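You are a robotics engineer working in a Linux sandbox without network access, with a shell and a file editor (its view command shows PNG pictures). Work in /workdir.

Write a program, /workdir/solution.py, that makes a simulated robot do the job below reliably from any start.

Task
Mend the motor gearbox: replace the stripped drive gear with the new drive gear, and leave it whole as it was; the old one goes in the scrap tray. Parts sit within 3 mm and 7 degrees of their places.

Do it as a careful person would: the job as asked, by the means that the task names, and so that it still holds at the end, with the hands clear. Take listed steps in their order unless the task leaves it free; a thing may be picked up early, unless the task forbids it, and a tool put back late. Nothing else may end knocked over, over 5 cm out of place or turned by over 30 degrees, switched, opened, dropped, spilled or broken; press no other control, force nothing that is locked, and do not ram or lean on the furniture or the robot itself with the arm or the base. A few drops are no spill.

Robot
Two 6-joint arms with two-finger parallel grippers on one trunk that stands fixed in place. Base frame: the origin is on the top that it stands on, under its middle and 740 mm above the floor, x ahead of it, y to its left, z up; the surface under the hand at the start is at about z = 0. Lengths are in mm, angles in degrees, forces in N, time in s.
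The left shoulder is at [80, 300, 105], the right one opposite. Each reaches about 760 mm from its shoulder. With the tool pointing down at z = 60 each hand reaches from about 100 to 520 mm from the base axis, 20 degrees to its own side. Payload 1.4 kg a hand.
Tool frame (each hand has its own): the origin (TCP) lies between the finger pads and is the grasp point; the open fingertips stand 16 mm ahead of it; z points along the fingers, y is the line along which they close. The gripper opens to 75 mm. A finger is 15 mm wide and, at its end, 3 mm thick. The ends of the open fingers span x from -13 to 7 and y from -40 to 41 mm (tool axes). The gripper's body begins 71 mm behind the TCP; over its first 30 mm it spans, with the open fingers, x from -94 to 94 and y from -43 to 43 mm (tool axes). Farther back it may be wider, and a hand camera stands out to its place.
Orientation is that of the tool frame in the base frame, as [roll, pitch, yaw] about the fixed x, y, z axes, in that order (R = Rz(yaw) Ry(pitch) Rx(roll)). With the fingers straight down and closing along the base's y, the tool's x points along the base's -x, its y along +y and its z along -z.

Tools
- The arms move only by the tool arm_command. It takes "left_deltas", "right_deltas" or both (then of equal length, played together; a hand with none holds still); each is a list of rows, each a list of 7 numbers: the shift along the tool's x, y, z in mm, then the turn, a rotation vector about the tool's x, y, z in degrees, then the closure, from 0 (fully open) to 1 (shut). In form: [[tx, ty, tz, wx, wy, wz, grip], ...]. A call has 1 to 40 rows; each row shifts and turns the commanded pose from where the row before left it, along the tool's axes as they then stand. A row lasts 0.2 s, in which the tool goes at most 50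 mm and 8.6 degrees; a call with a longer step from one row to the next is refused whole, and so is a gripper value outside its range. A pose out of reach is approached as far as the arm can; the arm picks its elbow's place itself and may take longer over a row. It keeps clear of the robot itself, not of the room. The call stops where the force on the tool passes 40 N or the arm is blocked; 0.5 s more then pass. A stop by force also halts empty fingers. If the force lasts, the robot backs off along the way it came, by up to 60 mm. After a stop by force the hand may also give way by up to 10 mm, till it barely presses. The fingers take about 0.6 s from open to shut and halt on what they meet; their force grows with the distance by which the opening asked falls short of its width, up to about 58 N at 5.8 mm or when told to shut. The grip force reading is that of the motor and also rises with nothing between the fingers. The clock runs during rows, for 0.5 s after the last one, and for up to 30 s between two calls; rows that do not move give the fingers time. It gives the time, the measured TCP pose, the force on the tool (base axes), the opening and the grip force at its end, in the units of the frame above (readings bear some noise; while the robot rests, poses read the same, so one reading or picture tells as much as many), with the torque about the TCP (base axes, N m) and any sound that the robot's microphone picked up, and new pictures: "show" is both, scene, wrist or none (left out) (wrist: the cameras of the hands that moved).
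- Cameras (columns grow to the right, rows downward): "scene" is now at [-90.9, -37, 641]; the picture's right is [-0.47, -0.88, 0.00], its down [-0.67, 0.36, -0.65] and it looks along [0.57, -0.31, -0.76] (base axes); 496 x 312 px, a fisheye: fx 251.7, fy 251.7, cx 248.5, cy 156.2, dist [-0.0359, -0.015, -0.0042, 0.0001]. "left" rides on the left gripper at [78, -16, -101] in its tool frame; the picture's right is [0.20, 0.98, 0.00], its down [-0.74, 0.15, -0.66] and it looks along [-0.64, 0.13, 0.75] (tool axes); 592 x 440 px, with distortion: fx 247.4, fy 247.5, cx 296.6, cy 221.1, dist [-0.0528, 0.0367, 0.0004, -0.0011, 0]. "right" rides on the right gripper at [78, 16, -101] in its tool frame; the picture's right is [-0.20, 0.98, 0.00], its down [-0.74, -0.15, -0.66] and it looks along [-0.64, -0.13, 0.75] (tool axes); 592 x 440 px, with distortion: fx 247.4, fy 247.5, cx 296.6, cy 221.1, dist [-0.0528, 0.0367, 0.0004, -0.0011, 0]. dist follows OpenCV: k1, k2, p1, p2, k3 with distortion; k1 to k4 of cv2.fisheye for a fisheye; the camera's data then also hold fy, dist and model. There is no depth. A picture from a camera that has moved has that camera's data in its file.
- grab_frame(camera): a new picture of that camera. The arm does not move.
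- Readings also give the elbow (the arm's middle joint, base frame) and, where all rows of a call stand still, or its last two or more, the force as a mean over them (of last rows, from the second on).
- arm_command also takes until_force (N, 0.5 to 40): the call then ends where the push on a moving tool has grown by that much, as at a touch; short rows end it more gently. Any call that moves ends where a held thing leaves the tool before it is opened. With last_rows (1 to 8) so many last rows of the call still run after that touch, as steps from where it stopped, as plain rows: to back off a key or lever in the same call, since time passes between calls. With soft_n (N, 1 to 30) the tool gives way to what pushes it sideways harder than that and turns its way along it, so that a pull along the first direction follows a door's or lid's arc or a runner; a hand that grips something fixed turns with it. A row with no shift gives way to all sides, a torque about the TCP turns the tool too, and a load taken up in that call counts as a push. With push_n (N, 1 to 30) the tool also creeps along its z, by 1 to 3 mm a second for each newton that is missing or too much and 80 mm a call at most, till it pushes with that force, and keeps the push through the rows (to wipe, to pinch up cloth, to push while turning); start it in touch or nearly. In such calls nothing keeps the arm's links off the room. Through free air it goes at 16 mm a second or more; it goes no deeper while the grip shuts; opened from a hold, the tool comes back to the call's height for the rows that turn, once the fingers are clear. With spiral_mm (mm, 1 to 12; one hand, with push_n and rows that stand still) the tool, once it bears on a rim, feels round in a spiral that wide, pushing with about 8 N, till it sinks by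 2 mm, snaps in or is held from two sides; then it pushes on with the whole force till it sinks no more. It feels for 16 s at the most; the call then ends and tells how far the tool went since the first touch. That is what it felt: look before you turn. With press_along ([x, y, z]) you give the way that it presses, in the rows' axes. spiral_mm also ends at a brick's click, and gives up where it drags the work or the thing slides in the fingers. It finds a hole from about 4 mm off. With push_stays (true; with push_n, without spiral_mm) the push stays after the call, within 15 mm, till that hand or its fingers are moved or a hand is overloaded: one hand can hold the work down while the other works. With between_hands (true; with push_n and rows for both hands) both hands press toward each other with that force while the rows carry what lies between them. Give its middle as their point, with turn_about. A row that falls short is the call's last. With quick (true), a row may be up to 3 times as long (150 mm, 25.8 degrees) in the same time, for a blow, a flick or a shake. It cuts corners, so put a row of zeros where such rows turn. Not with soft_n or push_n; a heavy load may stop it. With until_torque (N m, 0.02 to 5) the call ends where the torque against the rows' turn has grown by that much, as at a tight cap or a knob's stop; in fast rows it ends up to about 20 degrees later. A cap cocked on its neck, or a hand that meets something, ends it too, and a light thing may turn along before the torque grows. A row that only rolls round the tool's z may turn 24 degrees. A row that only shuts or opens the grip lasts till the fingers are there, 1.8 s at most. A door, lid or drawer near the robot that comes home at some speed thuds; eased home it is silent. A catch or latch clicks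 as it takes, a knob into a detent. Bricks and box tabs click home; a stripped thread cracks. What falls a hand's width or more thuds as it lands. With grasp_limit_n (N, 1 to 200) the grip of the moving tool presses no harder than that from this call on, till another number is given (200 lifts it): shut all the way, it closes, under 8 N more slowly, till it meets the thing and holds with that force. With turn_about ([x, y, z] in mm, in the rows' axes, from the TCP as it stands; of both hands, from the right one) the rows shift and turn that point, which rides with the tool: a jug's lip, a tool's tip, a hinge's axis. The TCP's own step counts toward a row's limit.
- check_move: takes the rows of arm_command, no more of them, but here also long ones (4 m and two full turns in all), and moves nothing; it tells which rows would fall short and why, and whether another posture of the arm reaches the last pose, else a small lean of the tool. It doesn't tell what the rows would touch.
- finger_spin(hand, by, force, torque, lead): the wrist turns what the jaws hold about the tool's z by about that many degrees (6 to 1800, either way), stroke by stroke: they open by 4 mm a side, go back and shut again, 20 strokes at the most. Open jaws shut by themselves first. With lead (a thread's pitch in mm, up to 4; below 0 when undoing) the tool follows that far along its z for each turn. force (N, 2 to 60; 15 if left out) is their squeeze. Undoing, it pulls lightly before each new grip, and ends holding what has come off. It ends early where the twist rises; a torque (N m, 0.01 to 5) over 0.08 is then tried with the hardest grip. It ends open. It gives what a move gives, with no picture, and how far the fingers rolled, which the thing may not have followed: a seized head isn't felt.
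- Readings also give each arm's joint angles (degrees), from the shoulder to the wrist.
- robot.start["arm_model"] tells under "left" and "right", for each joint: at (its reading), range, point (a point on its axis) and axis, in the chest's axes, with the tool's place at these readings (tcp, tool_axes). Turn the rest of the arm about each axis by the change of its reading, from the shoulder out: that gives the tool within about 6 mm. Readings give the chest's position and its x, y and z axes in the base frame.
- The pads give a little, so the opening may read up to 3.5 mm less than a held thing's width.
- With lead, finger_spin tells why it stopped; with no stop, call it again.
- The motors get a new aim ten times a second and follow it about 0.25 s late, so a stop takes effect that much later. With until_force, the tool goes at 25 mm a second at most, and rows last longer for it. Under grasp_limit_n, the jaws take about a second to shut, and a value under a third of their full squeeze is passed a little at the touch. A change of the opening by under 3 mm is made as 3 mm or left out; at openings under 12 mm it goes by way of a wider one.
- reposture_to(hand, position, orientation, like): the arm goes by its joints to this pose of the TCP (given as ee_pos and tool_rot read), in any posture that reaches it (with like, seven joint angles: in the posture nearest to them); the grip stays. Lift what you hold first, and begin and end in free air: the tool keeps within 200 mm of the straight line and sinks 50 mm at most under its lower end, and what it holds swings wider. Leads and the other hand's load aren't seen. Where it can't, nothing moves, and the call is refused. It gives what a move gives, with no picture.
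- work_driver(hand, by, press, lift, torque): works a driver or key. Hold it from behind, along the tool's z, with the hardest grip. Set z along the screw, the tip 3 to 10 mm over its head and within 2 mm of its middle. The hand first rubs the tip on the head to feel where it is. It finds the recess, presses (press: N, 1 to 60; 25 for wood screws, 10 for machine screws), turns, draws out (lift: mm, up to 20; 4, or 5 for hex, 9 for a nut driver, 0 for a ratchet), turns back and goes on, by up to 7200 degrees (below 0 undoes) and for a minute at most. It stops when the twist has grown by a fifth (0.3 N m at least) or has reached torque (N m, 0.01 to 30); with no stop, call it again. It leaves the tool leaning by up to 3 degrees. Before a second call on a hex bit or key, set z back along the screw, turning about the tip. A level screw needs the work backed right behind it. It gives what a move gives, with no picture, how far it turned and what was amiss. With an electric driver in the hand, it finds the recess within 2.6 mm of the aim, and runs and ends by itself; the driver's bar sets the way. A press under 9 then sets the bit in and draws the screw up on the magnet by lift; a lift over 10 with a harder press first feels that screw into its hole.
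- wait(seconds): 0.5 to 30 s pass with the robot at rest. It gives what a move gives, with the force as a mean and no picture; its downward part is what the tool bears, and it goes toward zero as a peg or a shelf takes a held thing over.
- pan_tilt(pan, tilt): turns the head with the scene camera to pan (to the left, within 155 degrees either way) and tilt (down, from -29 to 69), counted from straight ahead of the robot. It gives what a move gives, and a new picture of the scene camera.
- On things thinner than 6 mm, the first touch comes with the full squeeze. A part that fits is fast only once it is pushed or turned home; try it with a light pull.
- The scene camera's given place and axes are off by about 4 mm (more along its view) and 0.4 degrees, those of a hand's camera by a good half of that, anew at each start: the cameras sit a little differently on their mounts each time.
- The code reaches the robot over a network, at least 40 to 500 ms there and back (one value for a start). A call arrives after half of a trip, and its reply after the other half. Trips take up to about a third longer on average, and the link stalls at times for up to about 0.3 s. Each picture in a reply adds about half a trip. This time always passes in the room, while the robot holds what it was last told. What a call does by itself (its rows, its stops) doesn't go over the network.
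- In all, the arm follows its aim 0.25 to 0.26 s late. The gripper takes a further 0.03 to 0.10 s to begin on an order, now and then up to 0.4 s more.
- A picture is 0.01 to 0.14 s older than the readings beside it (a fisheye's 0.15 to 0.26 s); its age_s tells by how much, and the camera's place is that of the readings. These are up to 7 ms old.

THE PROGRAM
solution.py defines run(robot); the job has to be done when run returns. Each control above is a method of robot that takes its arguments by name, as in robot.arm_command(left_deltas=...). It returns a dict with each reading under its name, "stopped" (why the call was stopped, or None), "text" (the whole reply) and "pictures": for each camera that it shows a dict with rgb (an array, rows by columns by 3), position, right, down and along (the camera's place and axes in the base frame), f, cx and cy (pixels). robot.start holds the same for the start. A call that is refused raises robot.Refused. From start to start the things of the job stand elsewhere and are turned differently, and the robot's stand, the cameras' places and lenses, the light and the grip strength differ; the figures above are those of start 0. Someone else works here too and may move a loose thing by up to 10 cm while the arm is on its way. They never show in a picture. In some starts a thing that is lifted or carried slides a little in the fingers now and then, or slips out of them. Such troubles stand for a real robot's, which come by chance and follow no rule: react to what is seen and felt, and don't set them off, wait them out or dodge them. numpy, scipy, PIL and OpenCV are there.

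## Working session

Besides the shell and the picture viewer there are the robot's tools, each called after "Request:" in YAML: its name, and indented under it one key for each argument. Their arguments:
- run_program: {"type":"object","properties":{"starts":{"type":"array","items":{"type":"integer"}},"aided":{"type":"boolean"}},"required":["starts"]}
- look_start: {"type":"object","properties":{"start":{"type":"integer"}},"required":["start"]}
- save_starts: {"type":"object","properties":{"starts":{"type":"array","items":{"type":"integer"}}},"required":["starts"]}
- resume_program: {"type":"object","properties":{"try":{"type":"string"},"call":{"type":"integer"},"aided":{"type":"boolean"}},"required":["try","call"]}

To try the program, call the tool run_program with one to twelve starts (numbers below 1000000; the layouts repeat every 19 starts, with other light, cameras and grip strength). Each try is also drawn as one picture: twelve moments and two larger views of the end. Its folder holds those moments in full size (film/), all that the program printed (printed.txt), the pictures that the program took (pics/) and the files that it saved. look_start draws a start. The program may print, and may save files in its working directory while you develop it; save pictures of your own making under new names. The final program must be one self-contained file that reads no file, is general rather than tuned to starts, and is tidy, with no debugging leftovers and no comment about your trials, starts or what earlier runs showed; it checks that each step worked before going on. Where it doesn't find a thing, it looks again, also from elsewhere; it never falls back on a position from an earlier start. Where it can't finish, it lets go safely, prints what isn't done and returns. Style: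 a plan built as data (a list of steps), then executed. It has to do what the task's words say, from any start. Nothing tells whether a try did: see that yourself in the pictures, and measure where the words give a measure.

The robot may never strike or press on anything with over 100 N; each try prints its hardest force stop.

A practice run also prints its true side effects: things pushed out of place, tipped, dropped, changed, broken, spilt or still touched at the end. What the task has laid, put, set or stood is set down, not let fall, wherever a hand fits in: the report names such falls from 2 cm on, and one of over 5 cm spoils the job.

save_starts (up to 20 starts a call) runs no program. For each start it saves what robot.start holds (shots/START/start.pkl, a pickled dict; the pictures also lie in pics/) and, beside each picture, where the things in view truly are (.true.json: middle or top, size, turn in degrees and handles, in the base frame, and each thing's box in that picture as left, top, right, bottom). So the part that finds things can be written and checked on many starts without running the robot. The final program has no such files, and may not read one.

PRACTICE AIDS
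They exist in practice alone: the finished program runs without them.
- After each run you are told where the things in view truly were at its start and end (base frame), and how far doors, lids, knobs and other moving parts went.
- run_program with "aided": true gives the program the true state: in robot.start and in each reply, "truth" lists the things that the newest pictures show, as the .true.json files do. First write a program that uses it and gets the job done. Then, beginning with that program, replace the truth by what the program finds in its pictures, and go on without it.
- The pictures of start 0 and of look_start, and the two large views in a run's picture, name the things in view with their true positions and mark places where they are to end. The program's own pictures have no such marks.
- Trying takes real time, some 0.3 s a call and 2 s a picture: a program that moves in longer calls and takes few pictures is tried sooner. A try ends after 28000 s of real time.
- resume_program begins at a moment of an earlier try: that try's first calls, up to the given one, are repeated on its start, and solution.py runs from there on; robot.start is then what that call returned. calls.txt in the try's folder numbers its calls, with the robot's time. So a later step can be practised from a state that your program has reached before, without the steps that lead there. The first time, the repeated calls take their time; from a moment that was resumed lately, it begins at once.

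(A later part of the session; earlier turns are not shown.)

```bash
cd /workdir; ls; ls src dev runs; wc -l src/*.py dev/*.py; cat src/a_head.py src/b_shape.py src/c_models.py
```

```text
dev
pics
runs
shots
solution.py
src
start0
dev:
ba.py
ba1.pkl
ba1.py
base.py
crop.py
e1.py
e2.py
e3.py
geo.py
grid.py
kin.py
ld.py
mont.py
vz.py

runs:
002_start2
003_start2
004_start0
004_start14
004_start5

src:
a_head.py
b_shape.py
c_models.py
d_view.py
   74 src/a_head.py
  101 src/b_shape.py
   15 src/c_models.py
  207 src/d_view.py
   77 dev/ba.py
   41 dev/ba1.py
   64 dev/base.py
   11 dev/crop.py
   15 dev/e1.py
   43 dev/e2.py
   53 dev/e3.py
   33 dev/geo.py
   17 dev/grid.py
   44 dev/kin.py
    8 dev/ld.py
   15 dev/mont.py
   35 dev/vz.py
  853 total
import re
from dataclasses import dataclass

import cv2
import numpy as np
from scipy.spatial import ConvexHull
from scipy.spatial.transform import Rotation


# ----------------------------------------------------------------------------- frames

UP = np.array([0.0, 0.0, 1.0])


def turn(vector):
    """The rotation matrix of a rotation vector in degrees."""
    return cv2.Rodrigues(np.radians(np.asarray(vector, float)))[0]


def turn_of(rotation):
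    """The rotation vector, in degrees, of a rotation matrix."""
    return Rotation.from_matrix(rotation).as_rotvec(degrees=True)


def frame(place=(0, 0, 0), rotation=None):
    pose = np.eye(4)
    pose[:3, 3] = place
    if rotation is not None:
        pose[:3, :3] = rotation
    return pose


def upright(x, y, yaw=0.0, z=0.0):
    return frame((x, y, z), turn((0, 0, yaw)))


def inverse(pose):
    return frame(-pose[:3, :3].T @ pose[:3, 3], pose[:3, :3].T)


def carry(pose, points):
    return np.asarray(points, float) @ pose[:3, :3].T + pose[:3, 3]


def nudge(six):
    """The frame of a shift (mm) and a turn (degrees)."""
    return frame(six[:3], turn(six[3:]))


def shifted(pose, by):
    return frame(pose[:3, 3] + by, pose[:3, :3])


def heading(vector):
    return float(np.degrees(np.arctan2(vector[1], vector[0])))


def bearing(angle):
    return np.array([np.cos(np.radians(angle)), np.sin(np.radians(angle)), 0.0])


def wrap(angle, period=360.0):
    return (angle + period / 2) % period - period / 2


def unit(vectors):
    return vectors / np.maximum(np.linalg.norm(vectors, axis=-1, keepdims=True), 1e-9)


def tool_axes(toward, pitch):
    """Fingers that close level and point `pitch` degrees below the heading `toward`."""
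    return turn((0, 0, toward)) @ turn((0, 90 + pitch, 0))


# ----------------------------------------------------------------------------- shapes

def tone(rgb):
    """Log brightness, warmth and greenness: their steps outlast a change of light."""
    log = np.log(np.asarray(rgb, np.float32) + 20)
    red, green, blue = log[..., 0], log[..., 1], log[..., 2]
    return np.stack([0.2 * red + 0.3 * green + 0.1 * blue, red - blue,
                     1.5 * (green - 0.5 * (red + blue))], axis=-1)


COLOURS = {  # a face that looks up, a face that looks sideways
    "table": ((132, 132, 138), (132, 132, 138)),
    "iron": ((85, 85, 92), (55, 56, 62)),
    "black": ((62, 62, 64), (35, 35, 37)),
    "blue": ((62, 64, 75), (45, 50, 62)),
    "orange": ((210, 95, 55), (175, 70, 38)),
    "copper": ((160, 72, 28), (140, 60, 20)),
    "zinc": ((170, 170, 168), (125, 125, 123)),
    "steel": ((165, 163, 160), (115, 110, 105)),
    "brass": ((190, 155, 70), (140, 110, 45)),
    "seal": ((45, 60, 115), (45, 60, 115)),
    "pine": ((205, 170, 115), (145, 115, 72)),
    "oak": ((190, 138, 88), (128, 80, 40)),
    "red": ((150, 28, 28), (120, 20, 20)),
    "hole": ((45, 35, 28), (45, 35, 28)),
}
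TONES = {name: tone(faces) for name, faces in COLOURS.items()}


class Solid:
    """An upright prism whose outline is a rectangle (half sides a, b) grown by r.

    `edges` names those worth looking for: t(op), f(oot), s(ides), h(ole in the top).
    """

    def __init__(self, colour, z0, z1, r, x=0.0, y=0.0, a=0.0, b=0.0, hole=0.0, edges="tfs"):
        self.colour, self.edges = colour, edges
        self.z0, self.z1, self.r, self.hole = z0, z1, r, hole
        self.centre, self.half = np.array([x, y], float), np.array([a, b], float)
        angles = np.radians(np.arange(0, 360, 15 if r > 3 else 45))
        normals = np.c_[np.cos(angles), np.sin(angles), 0 * angles]
        reach = normals[:, :2] @ self.centre + np.abs(normals[:, :2]) @ self.half + r
        self.planes = np.vstack([np.c_[normals, -reach], [0, 0, 1, -z1], [0, 0, -1, z0]])
        self.middle = np.array([x, y, (z0 + z1) / 2])
        self.bound = np.hypot(np.hypot(a, b) + r, (z1 - z0) / 2) + 1
        self.rim = self.outline()

    def outline(self):
        """Points round the outline, as (corner signs, angle of the normal, length in mm)."""
        step = np.clip((self.r + self.half.max()) / 10, 1.0, 5.0)
        corners = np.array([(1, 1), (-1, 1), (-1, -1), (1, -1), (1, 1)], float)
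        rows = []
        for k in range(4):
            count = int(self.r * np.pi / 2 / step) if self.r > 2 else 0
            rows += [(*corners[k], (k + (i + 0.5) / count) * np.pi / 2, self.r * np.pi / 2 / count)
                     for i in range(count)]
            length = 2 * self.half[k % 2]
            count = int(length / step)
            rows += [(*(corners[k] + (corners[k + 1] - corners[k]) * (i + 0.5) / count),
                      (k + 1) * np.pi / 2, length / count) for i in range(count)]
        return np.array(rows)

    def lines(self, eye):
        """Edge samples seen from `eye`: rows of (signs, angle, length, radius, z, kind)."""
        rows = []
        for kind, z, r in (("t", self.z1, self.r), ("f", self.z0, self.r), ("h", self.z1, self.hole)):
            if kind in self.edges:
                rim = self.rim * (1, 1, 1, r / self.r)
                rows.append(np.c_[rim, np.tile((r, z, "tfhs".index(kind)), (len(rim), 1))])
        if "s" in self.edges:
            count = max(2, int((self.z1 - self.z0) / 2))
            length = (self.z1 - self.z0) / count
            for signs in ((1, 1), (-1, 1), (-1, -1), (1, -1)):
                away = eye[:2] - self.centre - self.half * signs
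                spread = np.arccos(min(1.0, self.r / np.linalg.norm(away)))
                for angle in np.arctan2(away[1], away[0]) + np.array([spread, -spread]):
                    if np.cos(angle) * signs[0] >= 0 and np.sin(angle) * signs[1] >= 0:
                        rows.append(np.array([(*signs, angle, length, self.r, self.z0 + (i + 0.5) * length, 3)
                                              for i in range(count)]))
        return np.vstack(rows) if rows else np.zeros((0, 7))


def cylinder(colour, z0, z1, r, **more):
    return Solid(colour, z0, z1, r, **more)


def block(colour, z0, z1, length, width, bevel=0.5, **more):
    return Solid(colour, z0, z1, bevel, a=length / 2 - bevel, b=width / 2 - bevel, **more)


def entry(planes, eye, rays):
    """Where rays from `eye` enter a convex body (inf if never), and by which plane."""
    height = planes[:, :3] @ eye + planes[:, 3]
    slope = rays @ planes[:, :3].T
    slope[np.abs(slope) < 1e-9] = 1e-9
    at = -height / slope
    inward = np.where(slope < 0, at, -np.inf)
    first, last = inward.max(axis=1), np.where(slope > 0, at, np.inf).min(axis=1)
    return np.where((first < last) & (last > 0), first, np.inf), inward.argmax(axis=1)


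SPINDLE, MOTOR = -12.5, 13.0
SHAPES = {
    "case": [block("iron", 0, 12, 132, 110, 1.5),
             cylinder("iron", 12, 24, 23, x=SPINDLE),
             cylinder("orange", 24, 52, 19, x=SPINDLE, edges=""),
             Solid("orange", 52, 62, 28, a=11.5, edges="ts")],
    "cover": [Solid("zinc", 0, 48, 27.5, a=11.5, edges="ts")],
    "coil": [cylinder("black", 0, 2.5, 25), cylinder("copper", 2.5, 9, 24, edges=""), cylinder("blue", 9, 43, 27),
             cylinder("copper", 43, 49.5, 24, edges=""), cylinder("black", 49.5, 52, 26)],
    "armature": [cylinder("copper", 100, 112, 15, edges="s"), cylinder("copper", 112, 126, 10.5, edges="ts"), cylinder("steel", 126, 138, 4, edges="s")],
    "board": [block("pine", 0, 10, 270, 230), block("oak", 10, 25, 270, 6, y=112), block("oak", 10, 65, 32, 32, x=10, y=70)],
    "spares": [block("pine", 0, 10, 90, 90), block("oak", 10, 25, 90, 6, y=42)],
    "gear": [cylinder("steel", 0, 10, 20.5, hole=5, edges="tfsh")],
    "tray": [block("red", 0, 28, 110, 110, 10, edges="t")],
}
```

```bash
cd /workdir; cat src/d_view.py; cat dev/base.py; cat dev/kin.py dev/ld.py dev/vz.py
```

```text
# ----------------------------------------------------------------------------- pictures

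class View:
    """One picture with its lens; `blinds` are convex bodies that hide what lies behind them."""

    def __init__(self, picture, blinds=()):
        self.focal = np.array([picture["f"], picture["fy"]])
        self.centre = np.array([picture["cx"], picture["cy"]])
        self.dist = np.asarray(picture["dist"], float)
        self.fisheye = picture["model"] == "fisheye"
        self.blinds = list(blinds)
        rgb = np.asarray(picture["rgb"], np.float32)
        self.size = np.array(rgb.shape[1::-1])
        self.smooth = cv2.GaussianBlur(rgb, (0, 0), 0.6)
        self.tones = {}

    def tone(self, blur):
        if blur not in self.tones:
            self.tones[blur] = cv2.GaussianBlur(tone(self.smooth), (0, 0), blur)
        return self.tones[blur]

    def project(self, points):
        k = self.dist
        if self.fisheye:
            radius = np.maximum(np.hypot(points[..., 0], points[..., 1]), 1e-9)
            angle = np.arctan2(radius, points[..., 2])
            flat = points[..., :2] * (angle * np.polyval([*k[::-1], 1], angle ** 2) / radius)[..., None]
        else:
            x, y = (np.clip(points[..., i] / np.maximum(points[..., 2], 1.0), -2, 2) for i in (0, 1))
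            r2 = x * x + y * y
            gain = 1 + r2 * (k[0] + r2 * (k[1] + r2 * k[4]))
            flat = np.stack([x * gain + 2 * k[2] * x * y + k[3] * (r2 + 2 * x * x),
                             y * gain + 2 * k[3] * x * y + k[2] * (r2 + 2 * y * y)], axis=-1)
        return self.centre + self.focal * flat

    def inside(self, pixels, margin=5):
        return ((pixels > margin) & (pixels < self.size - 1 - margin)).all(axis=-1)

    @staticmethod
    def read(image, pixels):
        pixels = pixels.astype(np.float32)
        return cv2.remap(image, pixels[..., 0], pixels[..., 1], cv2.INTER_LINEAR,
                         borderMode=cv2.BORDER_REPLICATE)


def cast(rays, shapes, poses):
    """The distance and the tone of the first solid that each ray meets."""
    depth = np.full(len(rays), np.inf)
    tones = np.tile(TONES["table"][0], (len(rays), 1))
    for solids, pose in zip(shapes, poses):
        eye, local = inverse(pose)[:3, 3], rays @ pose[:3, :3]
        for solid in solids:
            toward = solid.middle - eye
            near = np.flatnonzero(local @ toward > np.sqrt(max(toward @ toward - solid.bound ** 2, 0)))
            if len(near):
                at, plane = entry(solid.planes, eye, local[near])
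                nearer = at < depth[near]
                near, at, side = near[nearer], at[nearer], plane[nearer] != len(solid.planes) - 2
                depth[near], tones[near] = at, TONES[solid.colour][side.astype(int)]
                if solid.hole:
                    off = (eye + local[near] * at[:, None])[:, :2] - solid.centre
                    tones[near[~side & (np.linalg.norm(off, axis=1) < solid.hole)]] = TONES["hole"][0]
    return depth, tones


class Edges:
    """Samples along the edges that the shapes would show at these poses (camera frame)."""

    def __init__(self, view, shapes, poses):
        points, tangents, tables = [], [], []
        for body, (solids, pose) in enumerate(zip(shapes, poses)):
            eye = inverse(pose)[:3, 3]
            for number, solid in enumerate(solids):
                rows = solid.lines(eye)
                out = np.c_[np.cos(rows[:, 2]), np.sin(rows[:, 2])]
                flat = solid.centre + rows[:, :2] * solid.half + out * rows[:, 4:5]
                along = np.where(rows[:, 6:7] == 3, UP, np.c_[-out[:, 1], out[:, 0], 0 * out[:, 0]])
                points.append(carry(pose, np.c_[flat, rows[:, 5]]))
                tangents.append(along @ pose[:3, :3].T * rows[:, 3:4])
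                tables.append(np.c_[rows, np.tile((body, number), (len(rows), 1))])
        points, tangents, table = np.vstack(points), np.vstack(tangents), np.vstack(tables)
        keep = (points[:, 2] > 20) & view.inside(view.project(points))
        points, tangents, table = points[keep], tangents[keep], table[keep]

        rays, distance = unit(points), np.linalg.norm(points, axis=1)
        across = unit(np.cross(rays, tangents))
        aside = across * 1.3 / view.focal[0]
        (depth_a, tone_a), (depth_b, tone_b) = (cast(unit(rays + s * aside), shapes, poses) for s in (1, -1))
        keep = cast(rays, shapes, poses)[0] > distance - 1.2
        keep &= np.maximum(depth_a, depth_b) > distance - 3
        for planes in view.blinds:
            keep &= entry(planes, np.zeros(3), rays)[0] > distance
        self.points, self.table, self.step = points[keep], table[keep], (tone_a - tone_b)[keep]
        self.body = self.table[:, 7].astype(int)
        self.pixels = view.project(self.points)
        self.slopes = np.stack([view.project(self.points + axis) - self.pixels for axis in 0.1 * np.eye(3)],
                               axis=-1) / 0.1
        along = np.einsum("nij,nj->ni", self.slopes, tangents[keep])
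        normal = unit(along[:, ::-1] * (1, -1))
        self.normal = normal * np.sign(np.einsum("ni,nij,nj->n", normal, self.slopes, across[keep]))[:, None]
        self.length = np.linalg.norm(along, axis=1)

    def motion(self, twists):
        """Pixels moved for a unit of each parameter, given each body's (shift, turn) for it."""
        twist = twists[self.body]
        moved = twist[:, :, :3] + np.cross(twist[:, :, 3:], self.points[:, None])
        return np.einsum("nij,nkj->nik", self.slopes, moved)

    def likeness(self, view, moves, gap, chosen=slice(None)):
        """How like the expected steps of tone those in the picture are, from -1 to 1."""
        image, pixels = view.tone(gap / 2), self.pixels[chosen] + moves
        aside, step = gap * self.normal[chosen], self.step[chosen]
        seen = view.read(image, pixels + aside) - view.read(image, pixels - aside)
        return 2 * (seen * step).sum(-1) / ((seen ** 2).sum(-1) + (step ** 2).sum(-1) + 0.01)

    def match(self, view, spread):
        """For each sample, the offset along its normal to the likeliest edge, and its worth."""
        offsets = np.arange(-np.ceil(2.5 * spread) - 2, np.ceil(2.5 * spread) + 2.1, 0.5)
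        line = self.pixels[:, None] + offsets[None, :, None] * self.normal[:, None]
        along = (self.normal[:, ::-1] * (1, -1))[:, None]
        profile = sum(view.read(view.smooth, line + s * along) for s in (-1, 0, 1)) / 3
        strength = np.linalg.norm(profile[:, 5:-1] - profile[:, 3:-3], axis=-1)
        strength = np.c_[np.linalg.norm(profile[:, 3:5] - profile[:, 1:3], axis=-1), strength]
        before, peak, after = strength[:, :-2], strength[:, 1:-1], strength[:, 2:]
        tones = tone(profile)
        seen, step = tones[:, 6:] - tones[:, :-6], self.step[:, None]
        agree = (seen * step).sum(-1) / np.sqrt(((seen ** 2).sum(-1) + 0.003) * ((step ** 2).sum(-1) + 0.003))
        sure = np.clip(np.linalg.norm(step, axis=-1) / 0.3, 0, 1)
        worth = (1 - sure) * 0.6 + sure * np.clip(agree, 0, 1) ** 2
        worth = worth * peak ** 2 / (peak ** 2 + 100) * ((peak >= before) & (peak > after))
        best = (worth * np.exp(-0.5 * (offsets[3:-3] / spread) ** 2)).argmax(axis=1)
        at = np.arange(len(best)), best
        bend = np.minimum(before[at] - 2 * peak[at] + after[at], -1e-6)
        return offsets[3:-3][best] + 0.25 * np.clip((before[at] - after[at]) / bend, -1, 1), worth[at]


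def twists_of(place, values, poses, active):
    """Each body's motion in the camera frame for a unit of each active parameter."""
    twists = np.zeros((len(poses), len(values), 6))
    backs = np.array([inverse(pose) for pose in poses])
    for k in active:
        change = (np.array(place(values + 0.01 * np.eye(len(values))[k])) @ backs - np.eye(4)) / 0.01
        twists[:, k] = np.c_[change[:, :3, 3], change[:, 2, 1], change[:, 0, 2], change[:, 1, 0]]
    return twists


def search(view, shapes, place, mean, cov, active, rng):
    """The likeliest parameters within the whole doubt `cov`, by narrowing random trials."""
    values, spread, weigh = mean, cov, np.linalg.inv(cov)
    for gap in (6, 6, 4, 4, 3, 2, 2):
        poses = place(values)
        edges = Edges(view, shapes, poses)
        weight = edges.length * np.clip(np.linalg.norm(edges.step, axis=1), 0, 0.5)
        if weight.sum() < 5:
            break
        chosen = rng.choice(len(weight), 250, p=weight / weight.sum())
        motion = edges.motion(twists_of(place, values, poses, active))[chosen]
        if np.sqrt(np.einsum("nik,kl,nil->n", motion, spread, motion).mean()) < gap / 3:
            continue
        trials = rng.standard_normal((1500, len(mean))) @ np.linalg.cholesky(spread).T
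        trials[0] = 0
        moves = (trials @ motion.reshape(-1, len(mean)).T).reshape(len(trials), -1, 2)
        off = values + trials - mean
        score = edges.likeness(view, moves, gap, chosen).mean(axis=1) - 0.003 * ((off @ weigh) * off).sum(axis=1)
        best = trials[np.argsort(-score)[:40]]
        values = values + best[:6].mean(axis=0)
        seen = np.einsum("nik,nil->kl", motion, motion) / len(chosen)
        scatter = np.mean(np.sum((best - best[:6].mean(axis=0)) @ seen * (best - best[:6].mean(axis=0)), axis=1))
        spread = np.linalg.inv(weigh + seen * 6 / max(scatter, 0.5 * gap ** 2))
    return values


@dataclass
class Fit:
    values: np.ndarray
    cov: np.ndarray
    shown: np.ndarray  # for each body, the pixels of edge that it should show
    found: np.ndarray  # and the share of them that the picture bears out
    edges: Edges


def refine(view, shapes, place, mean, cov, active, values, spreads=(3, 2, 1.3, 1, 0.8)):
    """Settles the parameters on the picture's edges, as a Kalman update of (mean, cov)."""
    weigh = np.linalg.inv(cov)
    for spread in spreads:
        poses = place(values)
        edges = Edges(view, shapes, poses)
        if len(edges.body) < 10:
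            return Fit(mean, cov, np.zeros(len(shapes)), np.zeros(len(shapes)), edges)
        offset, worth = edges.match(view, spread)
        slope = np.einsum("ni,nik->nk", edges.normal, edges.motion(twists_of(place, values, poses, active)))
        _, line = np.unique(edges.table[:, 6:9] @ (1, 1000, 10), return_inverse=True)
        share = edges.length / (4 + np.bincount(line, edges.length)[line] / 12)
        change = np.zeros(len(values))
        for _ in range(4):
            miss = offset - slope @ change
            weight = share * worth / (1 + (miss / (0.7 * spread)) ** 2) ** 2 / 0.5 ** 2
            gain = weigh + slope.T @ (slope * weight[:, None])
            change = np.linalg.solve(gain, slope.T @ (weight * offset) + weigh @ (mean - values))
        values = values + change
    edges.miss, edges.weight, edges.worth = miss, weight, worth
    clear = edges.length * np.clip(np.linalg.norm(edges.step, axis=1) / 0.3, 0.1, 1)
    shown = np.bincount(edges.body, clear, len(shapes))
    found = np.bincount(edges.body, clear * (np.abs(miss) < 1.0) * (worth > 0.25), len(shapes))
    return Fit(values, np.linalg.inv(gain), shown, found / np.maximum(shown, 1), edges)


import numpy as np, pickle, cv2, json
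np.set_printoptions(suppress=True,linewidth=200)
from scipy.spatial.transform import Rotation as Rot
def rpy(r): return Rot.from_euler('xyz', r, degrees=True).as_matrix()
def toolR(az,pitch,roll=0):
    return Rot.from_euler('ZYZ',[az,90+pitch,roll],degrees=True).as_matrix()
LOG=[]
def keep(tag,r):
    pickle.dump((tag,r),open('log.pkl','ab'))
class Kin:
    def __init__(s, m, chest=(0,0,105)):
        idx=[0,1,3,4,5,6]
        s.at=np.array(m['at'])[idx]; s.rng=np.array(m['range'])[idx]
        s.pt=np.array(m['point'])[idx]+chest; s.ax=np.array(m['axis'])[idx]
        s.ax/=np.linalg.norm(s.ax,axis=1)[:,None]
        s.tcp=np.array(m['tcp'])+chest; s.R=Rot.from_matrix(np.array(m['tool_axes']).T).as_matrix()
    def fk(s,q,full=False):
        R=np.eye(3); t=np.zeros(3); pts=[]; axs=[]
        for i in range(6):
            pts.append(R@s.pt[i]+t); axs.append(R@s.ax[i])
            Q=Rot.from_rotvec(s.ax[i]*np.radians(q[i]-s.at[i])).as_matrix()
            t=t+R@(s.pt[i]-Q@s.pt[i]); R=R@Q
        if full: return R@s.tcp+t, R@s.R, np.array(pts), np.array(axs)
        return R@s.tcp+t, R@s.R
    def ik(s,p,R,q0=None,margin=0):
        q=np.array(s.at if q0 is None else q0,float)
        for it in range(80):
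            pp,RR,pts,axs=s.fk(q,True)
            e=np.r_[p-pp,200*Rot.from_matrix(R@RR.T).as_rotvec()]
            if np.linalg.norm(e)<0.05: break
            J=np.vstack([np.cross(axs,pp-pts).T,200*axs.T])
            dq=np.degrees(np.linalg.solve(J.T@J+25*np.eye(6),J.T@e))
            dq*=min(1,20/np.abs(dq).max())
            q=np.clip(q+dq,s.rng[:,0]+margin,s.rng[:,1]-margin)
        return q,np.linalg.norm(e)
class Hand:
    def __init__(s,robot,side):
        s.robot=robot; s.side=side; s.r=robot.start; s.grip=0.0
        s.p,s.R=s.pose(); s.kin=Kin(robot.start['arm_model'][side],np.array(robot.start['chest position']))
    def az(s,p): return np.degrees(np.arctan2(p[1]-s.kin.pt[0][1],p[0]-s.kin.pt[0][0]))
    def pose(s): return np.array(s.r[s.side+'_ee_pos'],float), rpy(s.r[s.side+'_tool_rot'])
    def rows(s,p,R,step=30,turn=7,grip=None):
        if grip is not None: s.grip=grip
        rv=Rot.from_matrix(s.R.T@R).as_rotvec()
        n=int(max(1,np.ceil(np.linalg.norm(p-s.p)/step),np.ceil(np.degrees(np.linalg.norm(rv))/turn)))
        rows=[]; d=(p-s.p)/n; Rc=s.R
        for i in range(n):
            rows.append([*map(float,Rc.T@d),*map(float,np.degrees(rv)/n),float(s.grip)])
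            Rc=Rc@Rot.from_rotvec(rv/n).as_matrix()
        s.p=np.array(p,float); s.R=R
        return rows
    def go(s,p,R=None,tag='',step=30,turn=7,grip=None,**kw):
        p=np.array(p,float); R=s.R if R is None else R
        q,e=s.kin.ik(p,R,margin=1)
        if e>1:
            print(tag,'UNREACHABLE',p,e); return s.r
        rows=s.rows(p,R,step,turn,grip)
        s.r=s.robot.arm_command(**{s.side+'_deltas':rows},**kw)
        pp,RR=s.pose()
        print(tag,s.side,'t',s.r['time_s'],'aim',p.round(1),'err',(pp-p).round(1),np.degrees(Rot.from_matrix(RR@R.T).as_rotvec()).round(1),'F',s.r[s.side+'_contact_force'],'w',s.r[s.side+'_grip_width'],'q',s.r[s.side+'_joint angles'],s.r['stopped'])
        if 'out of reach' in s.r['text'] or s.r['stopped']:
            print('   ',[l for l in s.r['text'].split('\n') if 'reach' in l]); s.p,s.R=pp,RR
        s.r['cmd']=(s.p.copy(),s.R.copy()); keep(tag,s.r)
        return s.r
import numpy as np, pickle
from scipy.spatial.transform import Rotation as Rot
def rpy(r): return Rot.from_euler('xyz', r, degrees=True).as_matrix()
class Kin:
    def __init__(s, m, chest=(0,0,105)):
        idx=[0,1,3,4,5,6]
        s.at=np.array(m['at'])[idx]; s.rng=np.array(m['range'])[idx]
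        s.pt=np.array(m['point'])[idx]+chest; s.ax=np.array(m['axis'])[idx]
        s.ax/=np.linalg.norm(s.ax,axis=1)[:,None]
        s.tcp=np.array(m['tcp'])+chest; s.R=Rot.from_matrix(np.array(m['tool_axes']).T).as_matrix()
    def fk(s,q,full=False):
        R=np.eye(3); t=np.zeros(3); pts=[]; axs=[]
        for i in range(6):
            pts.append(R@s.pt[i]+t); axs.append(R@s.ax[i])
            Q=Rot.from_rotvec(s.ax[i]*np.radians(q[i]-s.at[i])).as_matrix()
            t=t+R@(s.pt[i]-Q@s.pt[i]); R=R@Q
        if full: return R@s.tcp+t, R@s.R, np.array(pts), np.array(axs)
        return R@s.tcp+t, R@s.R
    def ik(s,p,R,q0=None,margin=0):
        q=np.array(s.at if q0 is None else q0,float)
        for it in range(80):
            pp,RR,pts,axs=s.fk(q,True)
            e=np.r_[p-pp,200*Rot.from_matrix(R@RR.T).as_rotvec()]
            if np.linalg.norm(e)<0.05: break
            J=np.vstack([np.cross(axs,pp-pts).T,200*axs.T])
            dq=np.degrees(np.linalg.solve(J.T@J+25*np.eye(6),J.T@e))
            dq*=min(1,20/np.abs(dq).max())
            q=np.clip(q+dq,s.rng[:,0]+margin,s.rng[:,1]-margin)
        return q,np.linalg.norm(e)
def toolR(az,pitch,roll=0):
    # az: heading of fingers; pitch: 90 = straight down, 0 = level
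    return Rot.from_euler('ZYZ',[az,90+pitch,roll],degrees=True).as_matrix()
if __name__=='__main__':
    d=pickle.load(open('../shots/0/start.pkl','rb'))
    k=Kin(d['arm_model']['left'])
    print(toolR(0,90).round(2), k.R.round(2))
    for pitch in [90,75,60,45,30,15,0]:
        print('pitch',pitch)
        for z in [20,60,100,140,180,220,260,300,340,380]:
            row=''
            for r in range(100,620,20):
                q,e=k.ik(np.array([60+r,300,z]),toolR(0,pitch),margin=2)
                row+='#' if e<1 else '.'
            print('  z',z,row)
import pickle
def load(d):
    out=[]
    with open(d+'/log.pkl','rb') as f:
        while True:
            try: out.append(pickle.load(f))
            except EOFError: break
    return out
import sys,os
src=''.join(open('/workdir/src/'+f).read() for f in ('a_head.py','b_shape.py','c_models.py','d_view.py'))
exec(compile(src,'src','exec'))
np.set_printoptions(suppress=True,linewidth=200,precision=2)
from ld import load
def campose(p):
    return frame(p['position'],Rotation.from_matrix(np.array([p['right'],p['down'],p['along']]).T).as_matrix())
def toolpose(r,side): return frame(r[side+'_ee_pos'],Rotation.from_euler('xyz',r[side+'_tool_rot'],degrees=True).as_matrix())
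def crude_blinds(cam_in_tool,w):
    out=[]; back=inverse(cam_in_tool)
    for s in (1,-1):
        P=[(x,s*(w/2+y),z) for x,y,z in [(10,-3,19),(10,5,19),(-3,-3,19),(-3,5,19),(10,-3,-62),(10,28,-62),(-42,-3,-62),(-42,28,-62),(10,28,-48),(-36,28,-48)]]
        out.append(ConvexHull(carry(back,P)).equations)
    P=[(x,y,z) for x in (-60,14) for y in (-68,68) for z in (-140,-58)]
    out.append(ConvexHull(carry(back,P)).equations)
    return out
def overlay(pic,edges,sc=2,flip=True):
    im=cv2.resize(np.ascontiguousarray(pic['rgb'][:,:,::-1]),None,fx=sc,fy=sc,interpolation=cv2.INTER_CUBIC)
    miss=getattr(edges,'miss',np.zeros(len(edges.pixels))); worth=getattr(edges,'worth',np.ones(len(edges.pixels)))
    for p,m,w in zip(edges.pixels,miss,worth):
        c=(0,255,0) if abs(m)<1 and w>0.25 else (255,0,255)
        q=np.round((p+0.5)*sc-0.5).astype(int)
        if 0<=q[0]<im.shape[1] and 0<=q[1]<im.shape[0]: im[q[1],q[0]]=c; im[q[1]:q[1]+(2 if sc>=2 else 1),q[0]:q[0]+(2 if sc>=2 else 1)]=c
    return np.ascontiguousarray(im[::-1,::-1]) if flip and pic['model']!='fisheye' else im
def tile(ims,cols,out):
    h=max(i.shape[0] for i in ims); w=max(i.shape[1] for i in ims)
    ims=[np.pad(i,((0,h-i.shape[0]),(0,w-i.shape[1]),(0,0))) for i in ims]
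    while len(ims)%cols: ims.append(np.zeros_like(ims[0]))
    cv2.imwrite(out,np.vstack([np.hstack(ims[i:i+cols]) for i in range(0,len(ims),cols)]))
def truth_world(truth):
    T={t['name']:t for t in truth}; W={}
    def up(n,z=0): return upright(*T[n]['centre'][:2],T[n]['yaw'],z)
    W['case']=up('drill gear case'); W['cover']=W['case']@frame((0,0,62)); W['coil']=W['case']@frame((MOTOR,0,110)); W['armature']=W['case']@frame((MOTOR,0,56))
    W['board']=up('strip-down board'); W['spares']=up('spares board'); W['gear']=W['spares']@frame((0,-5,17)); W['tray']=up('scrap tray')
    return W
```

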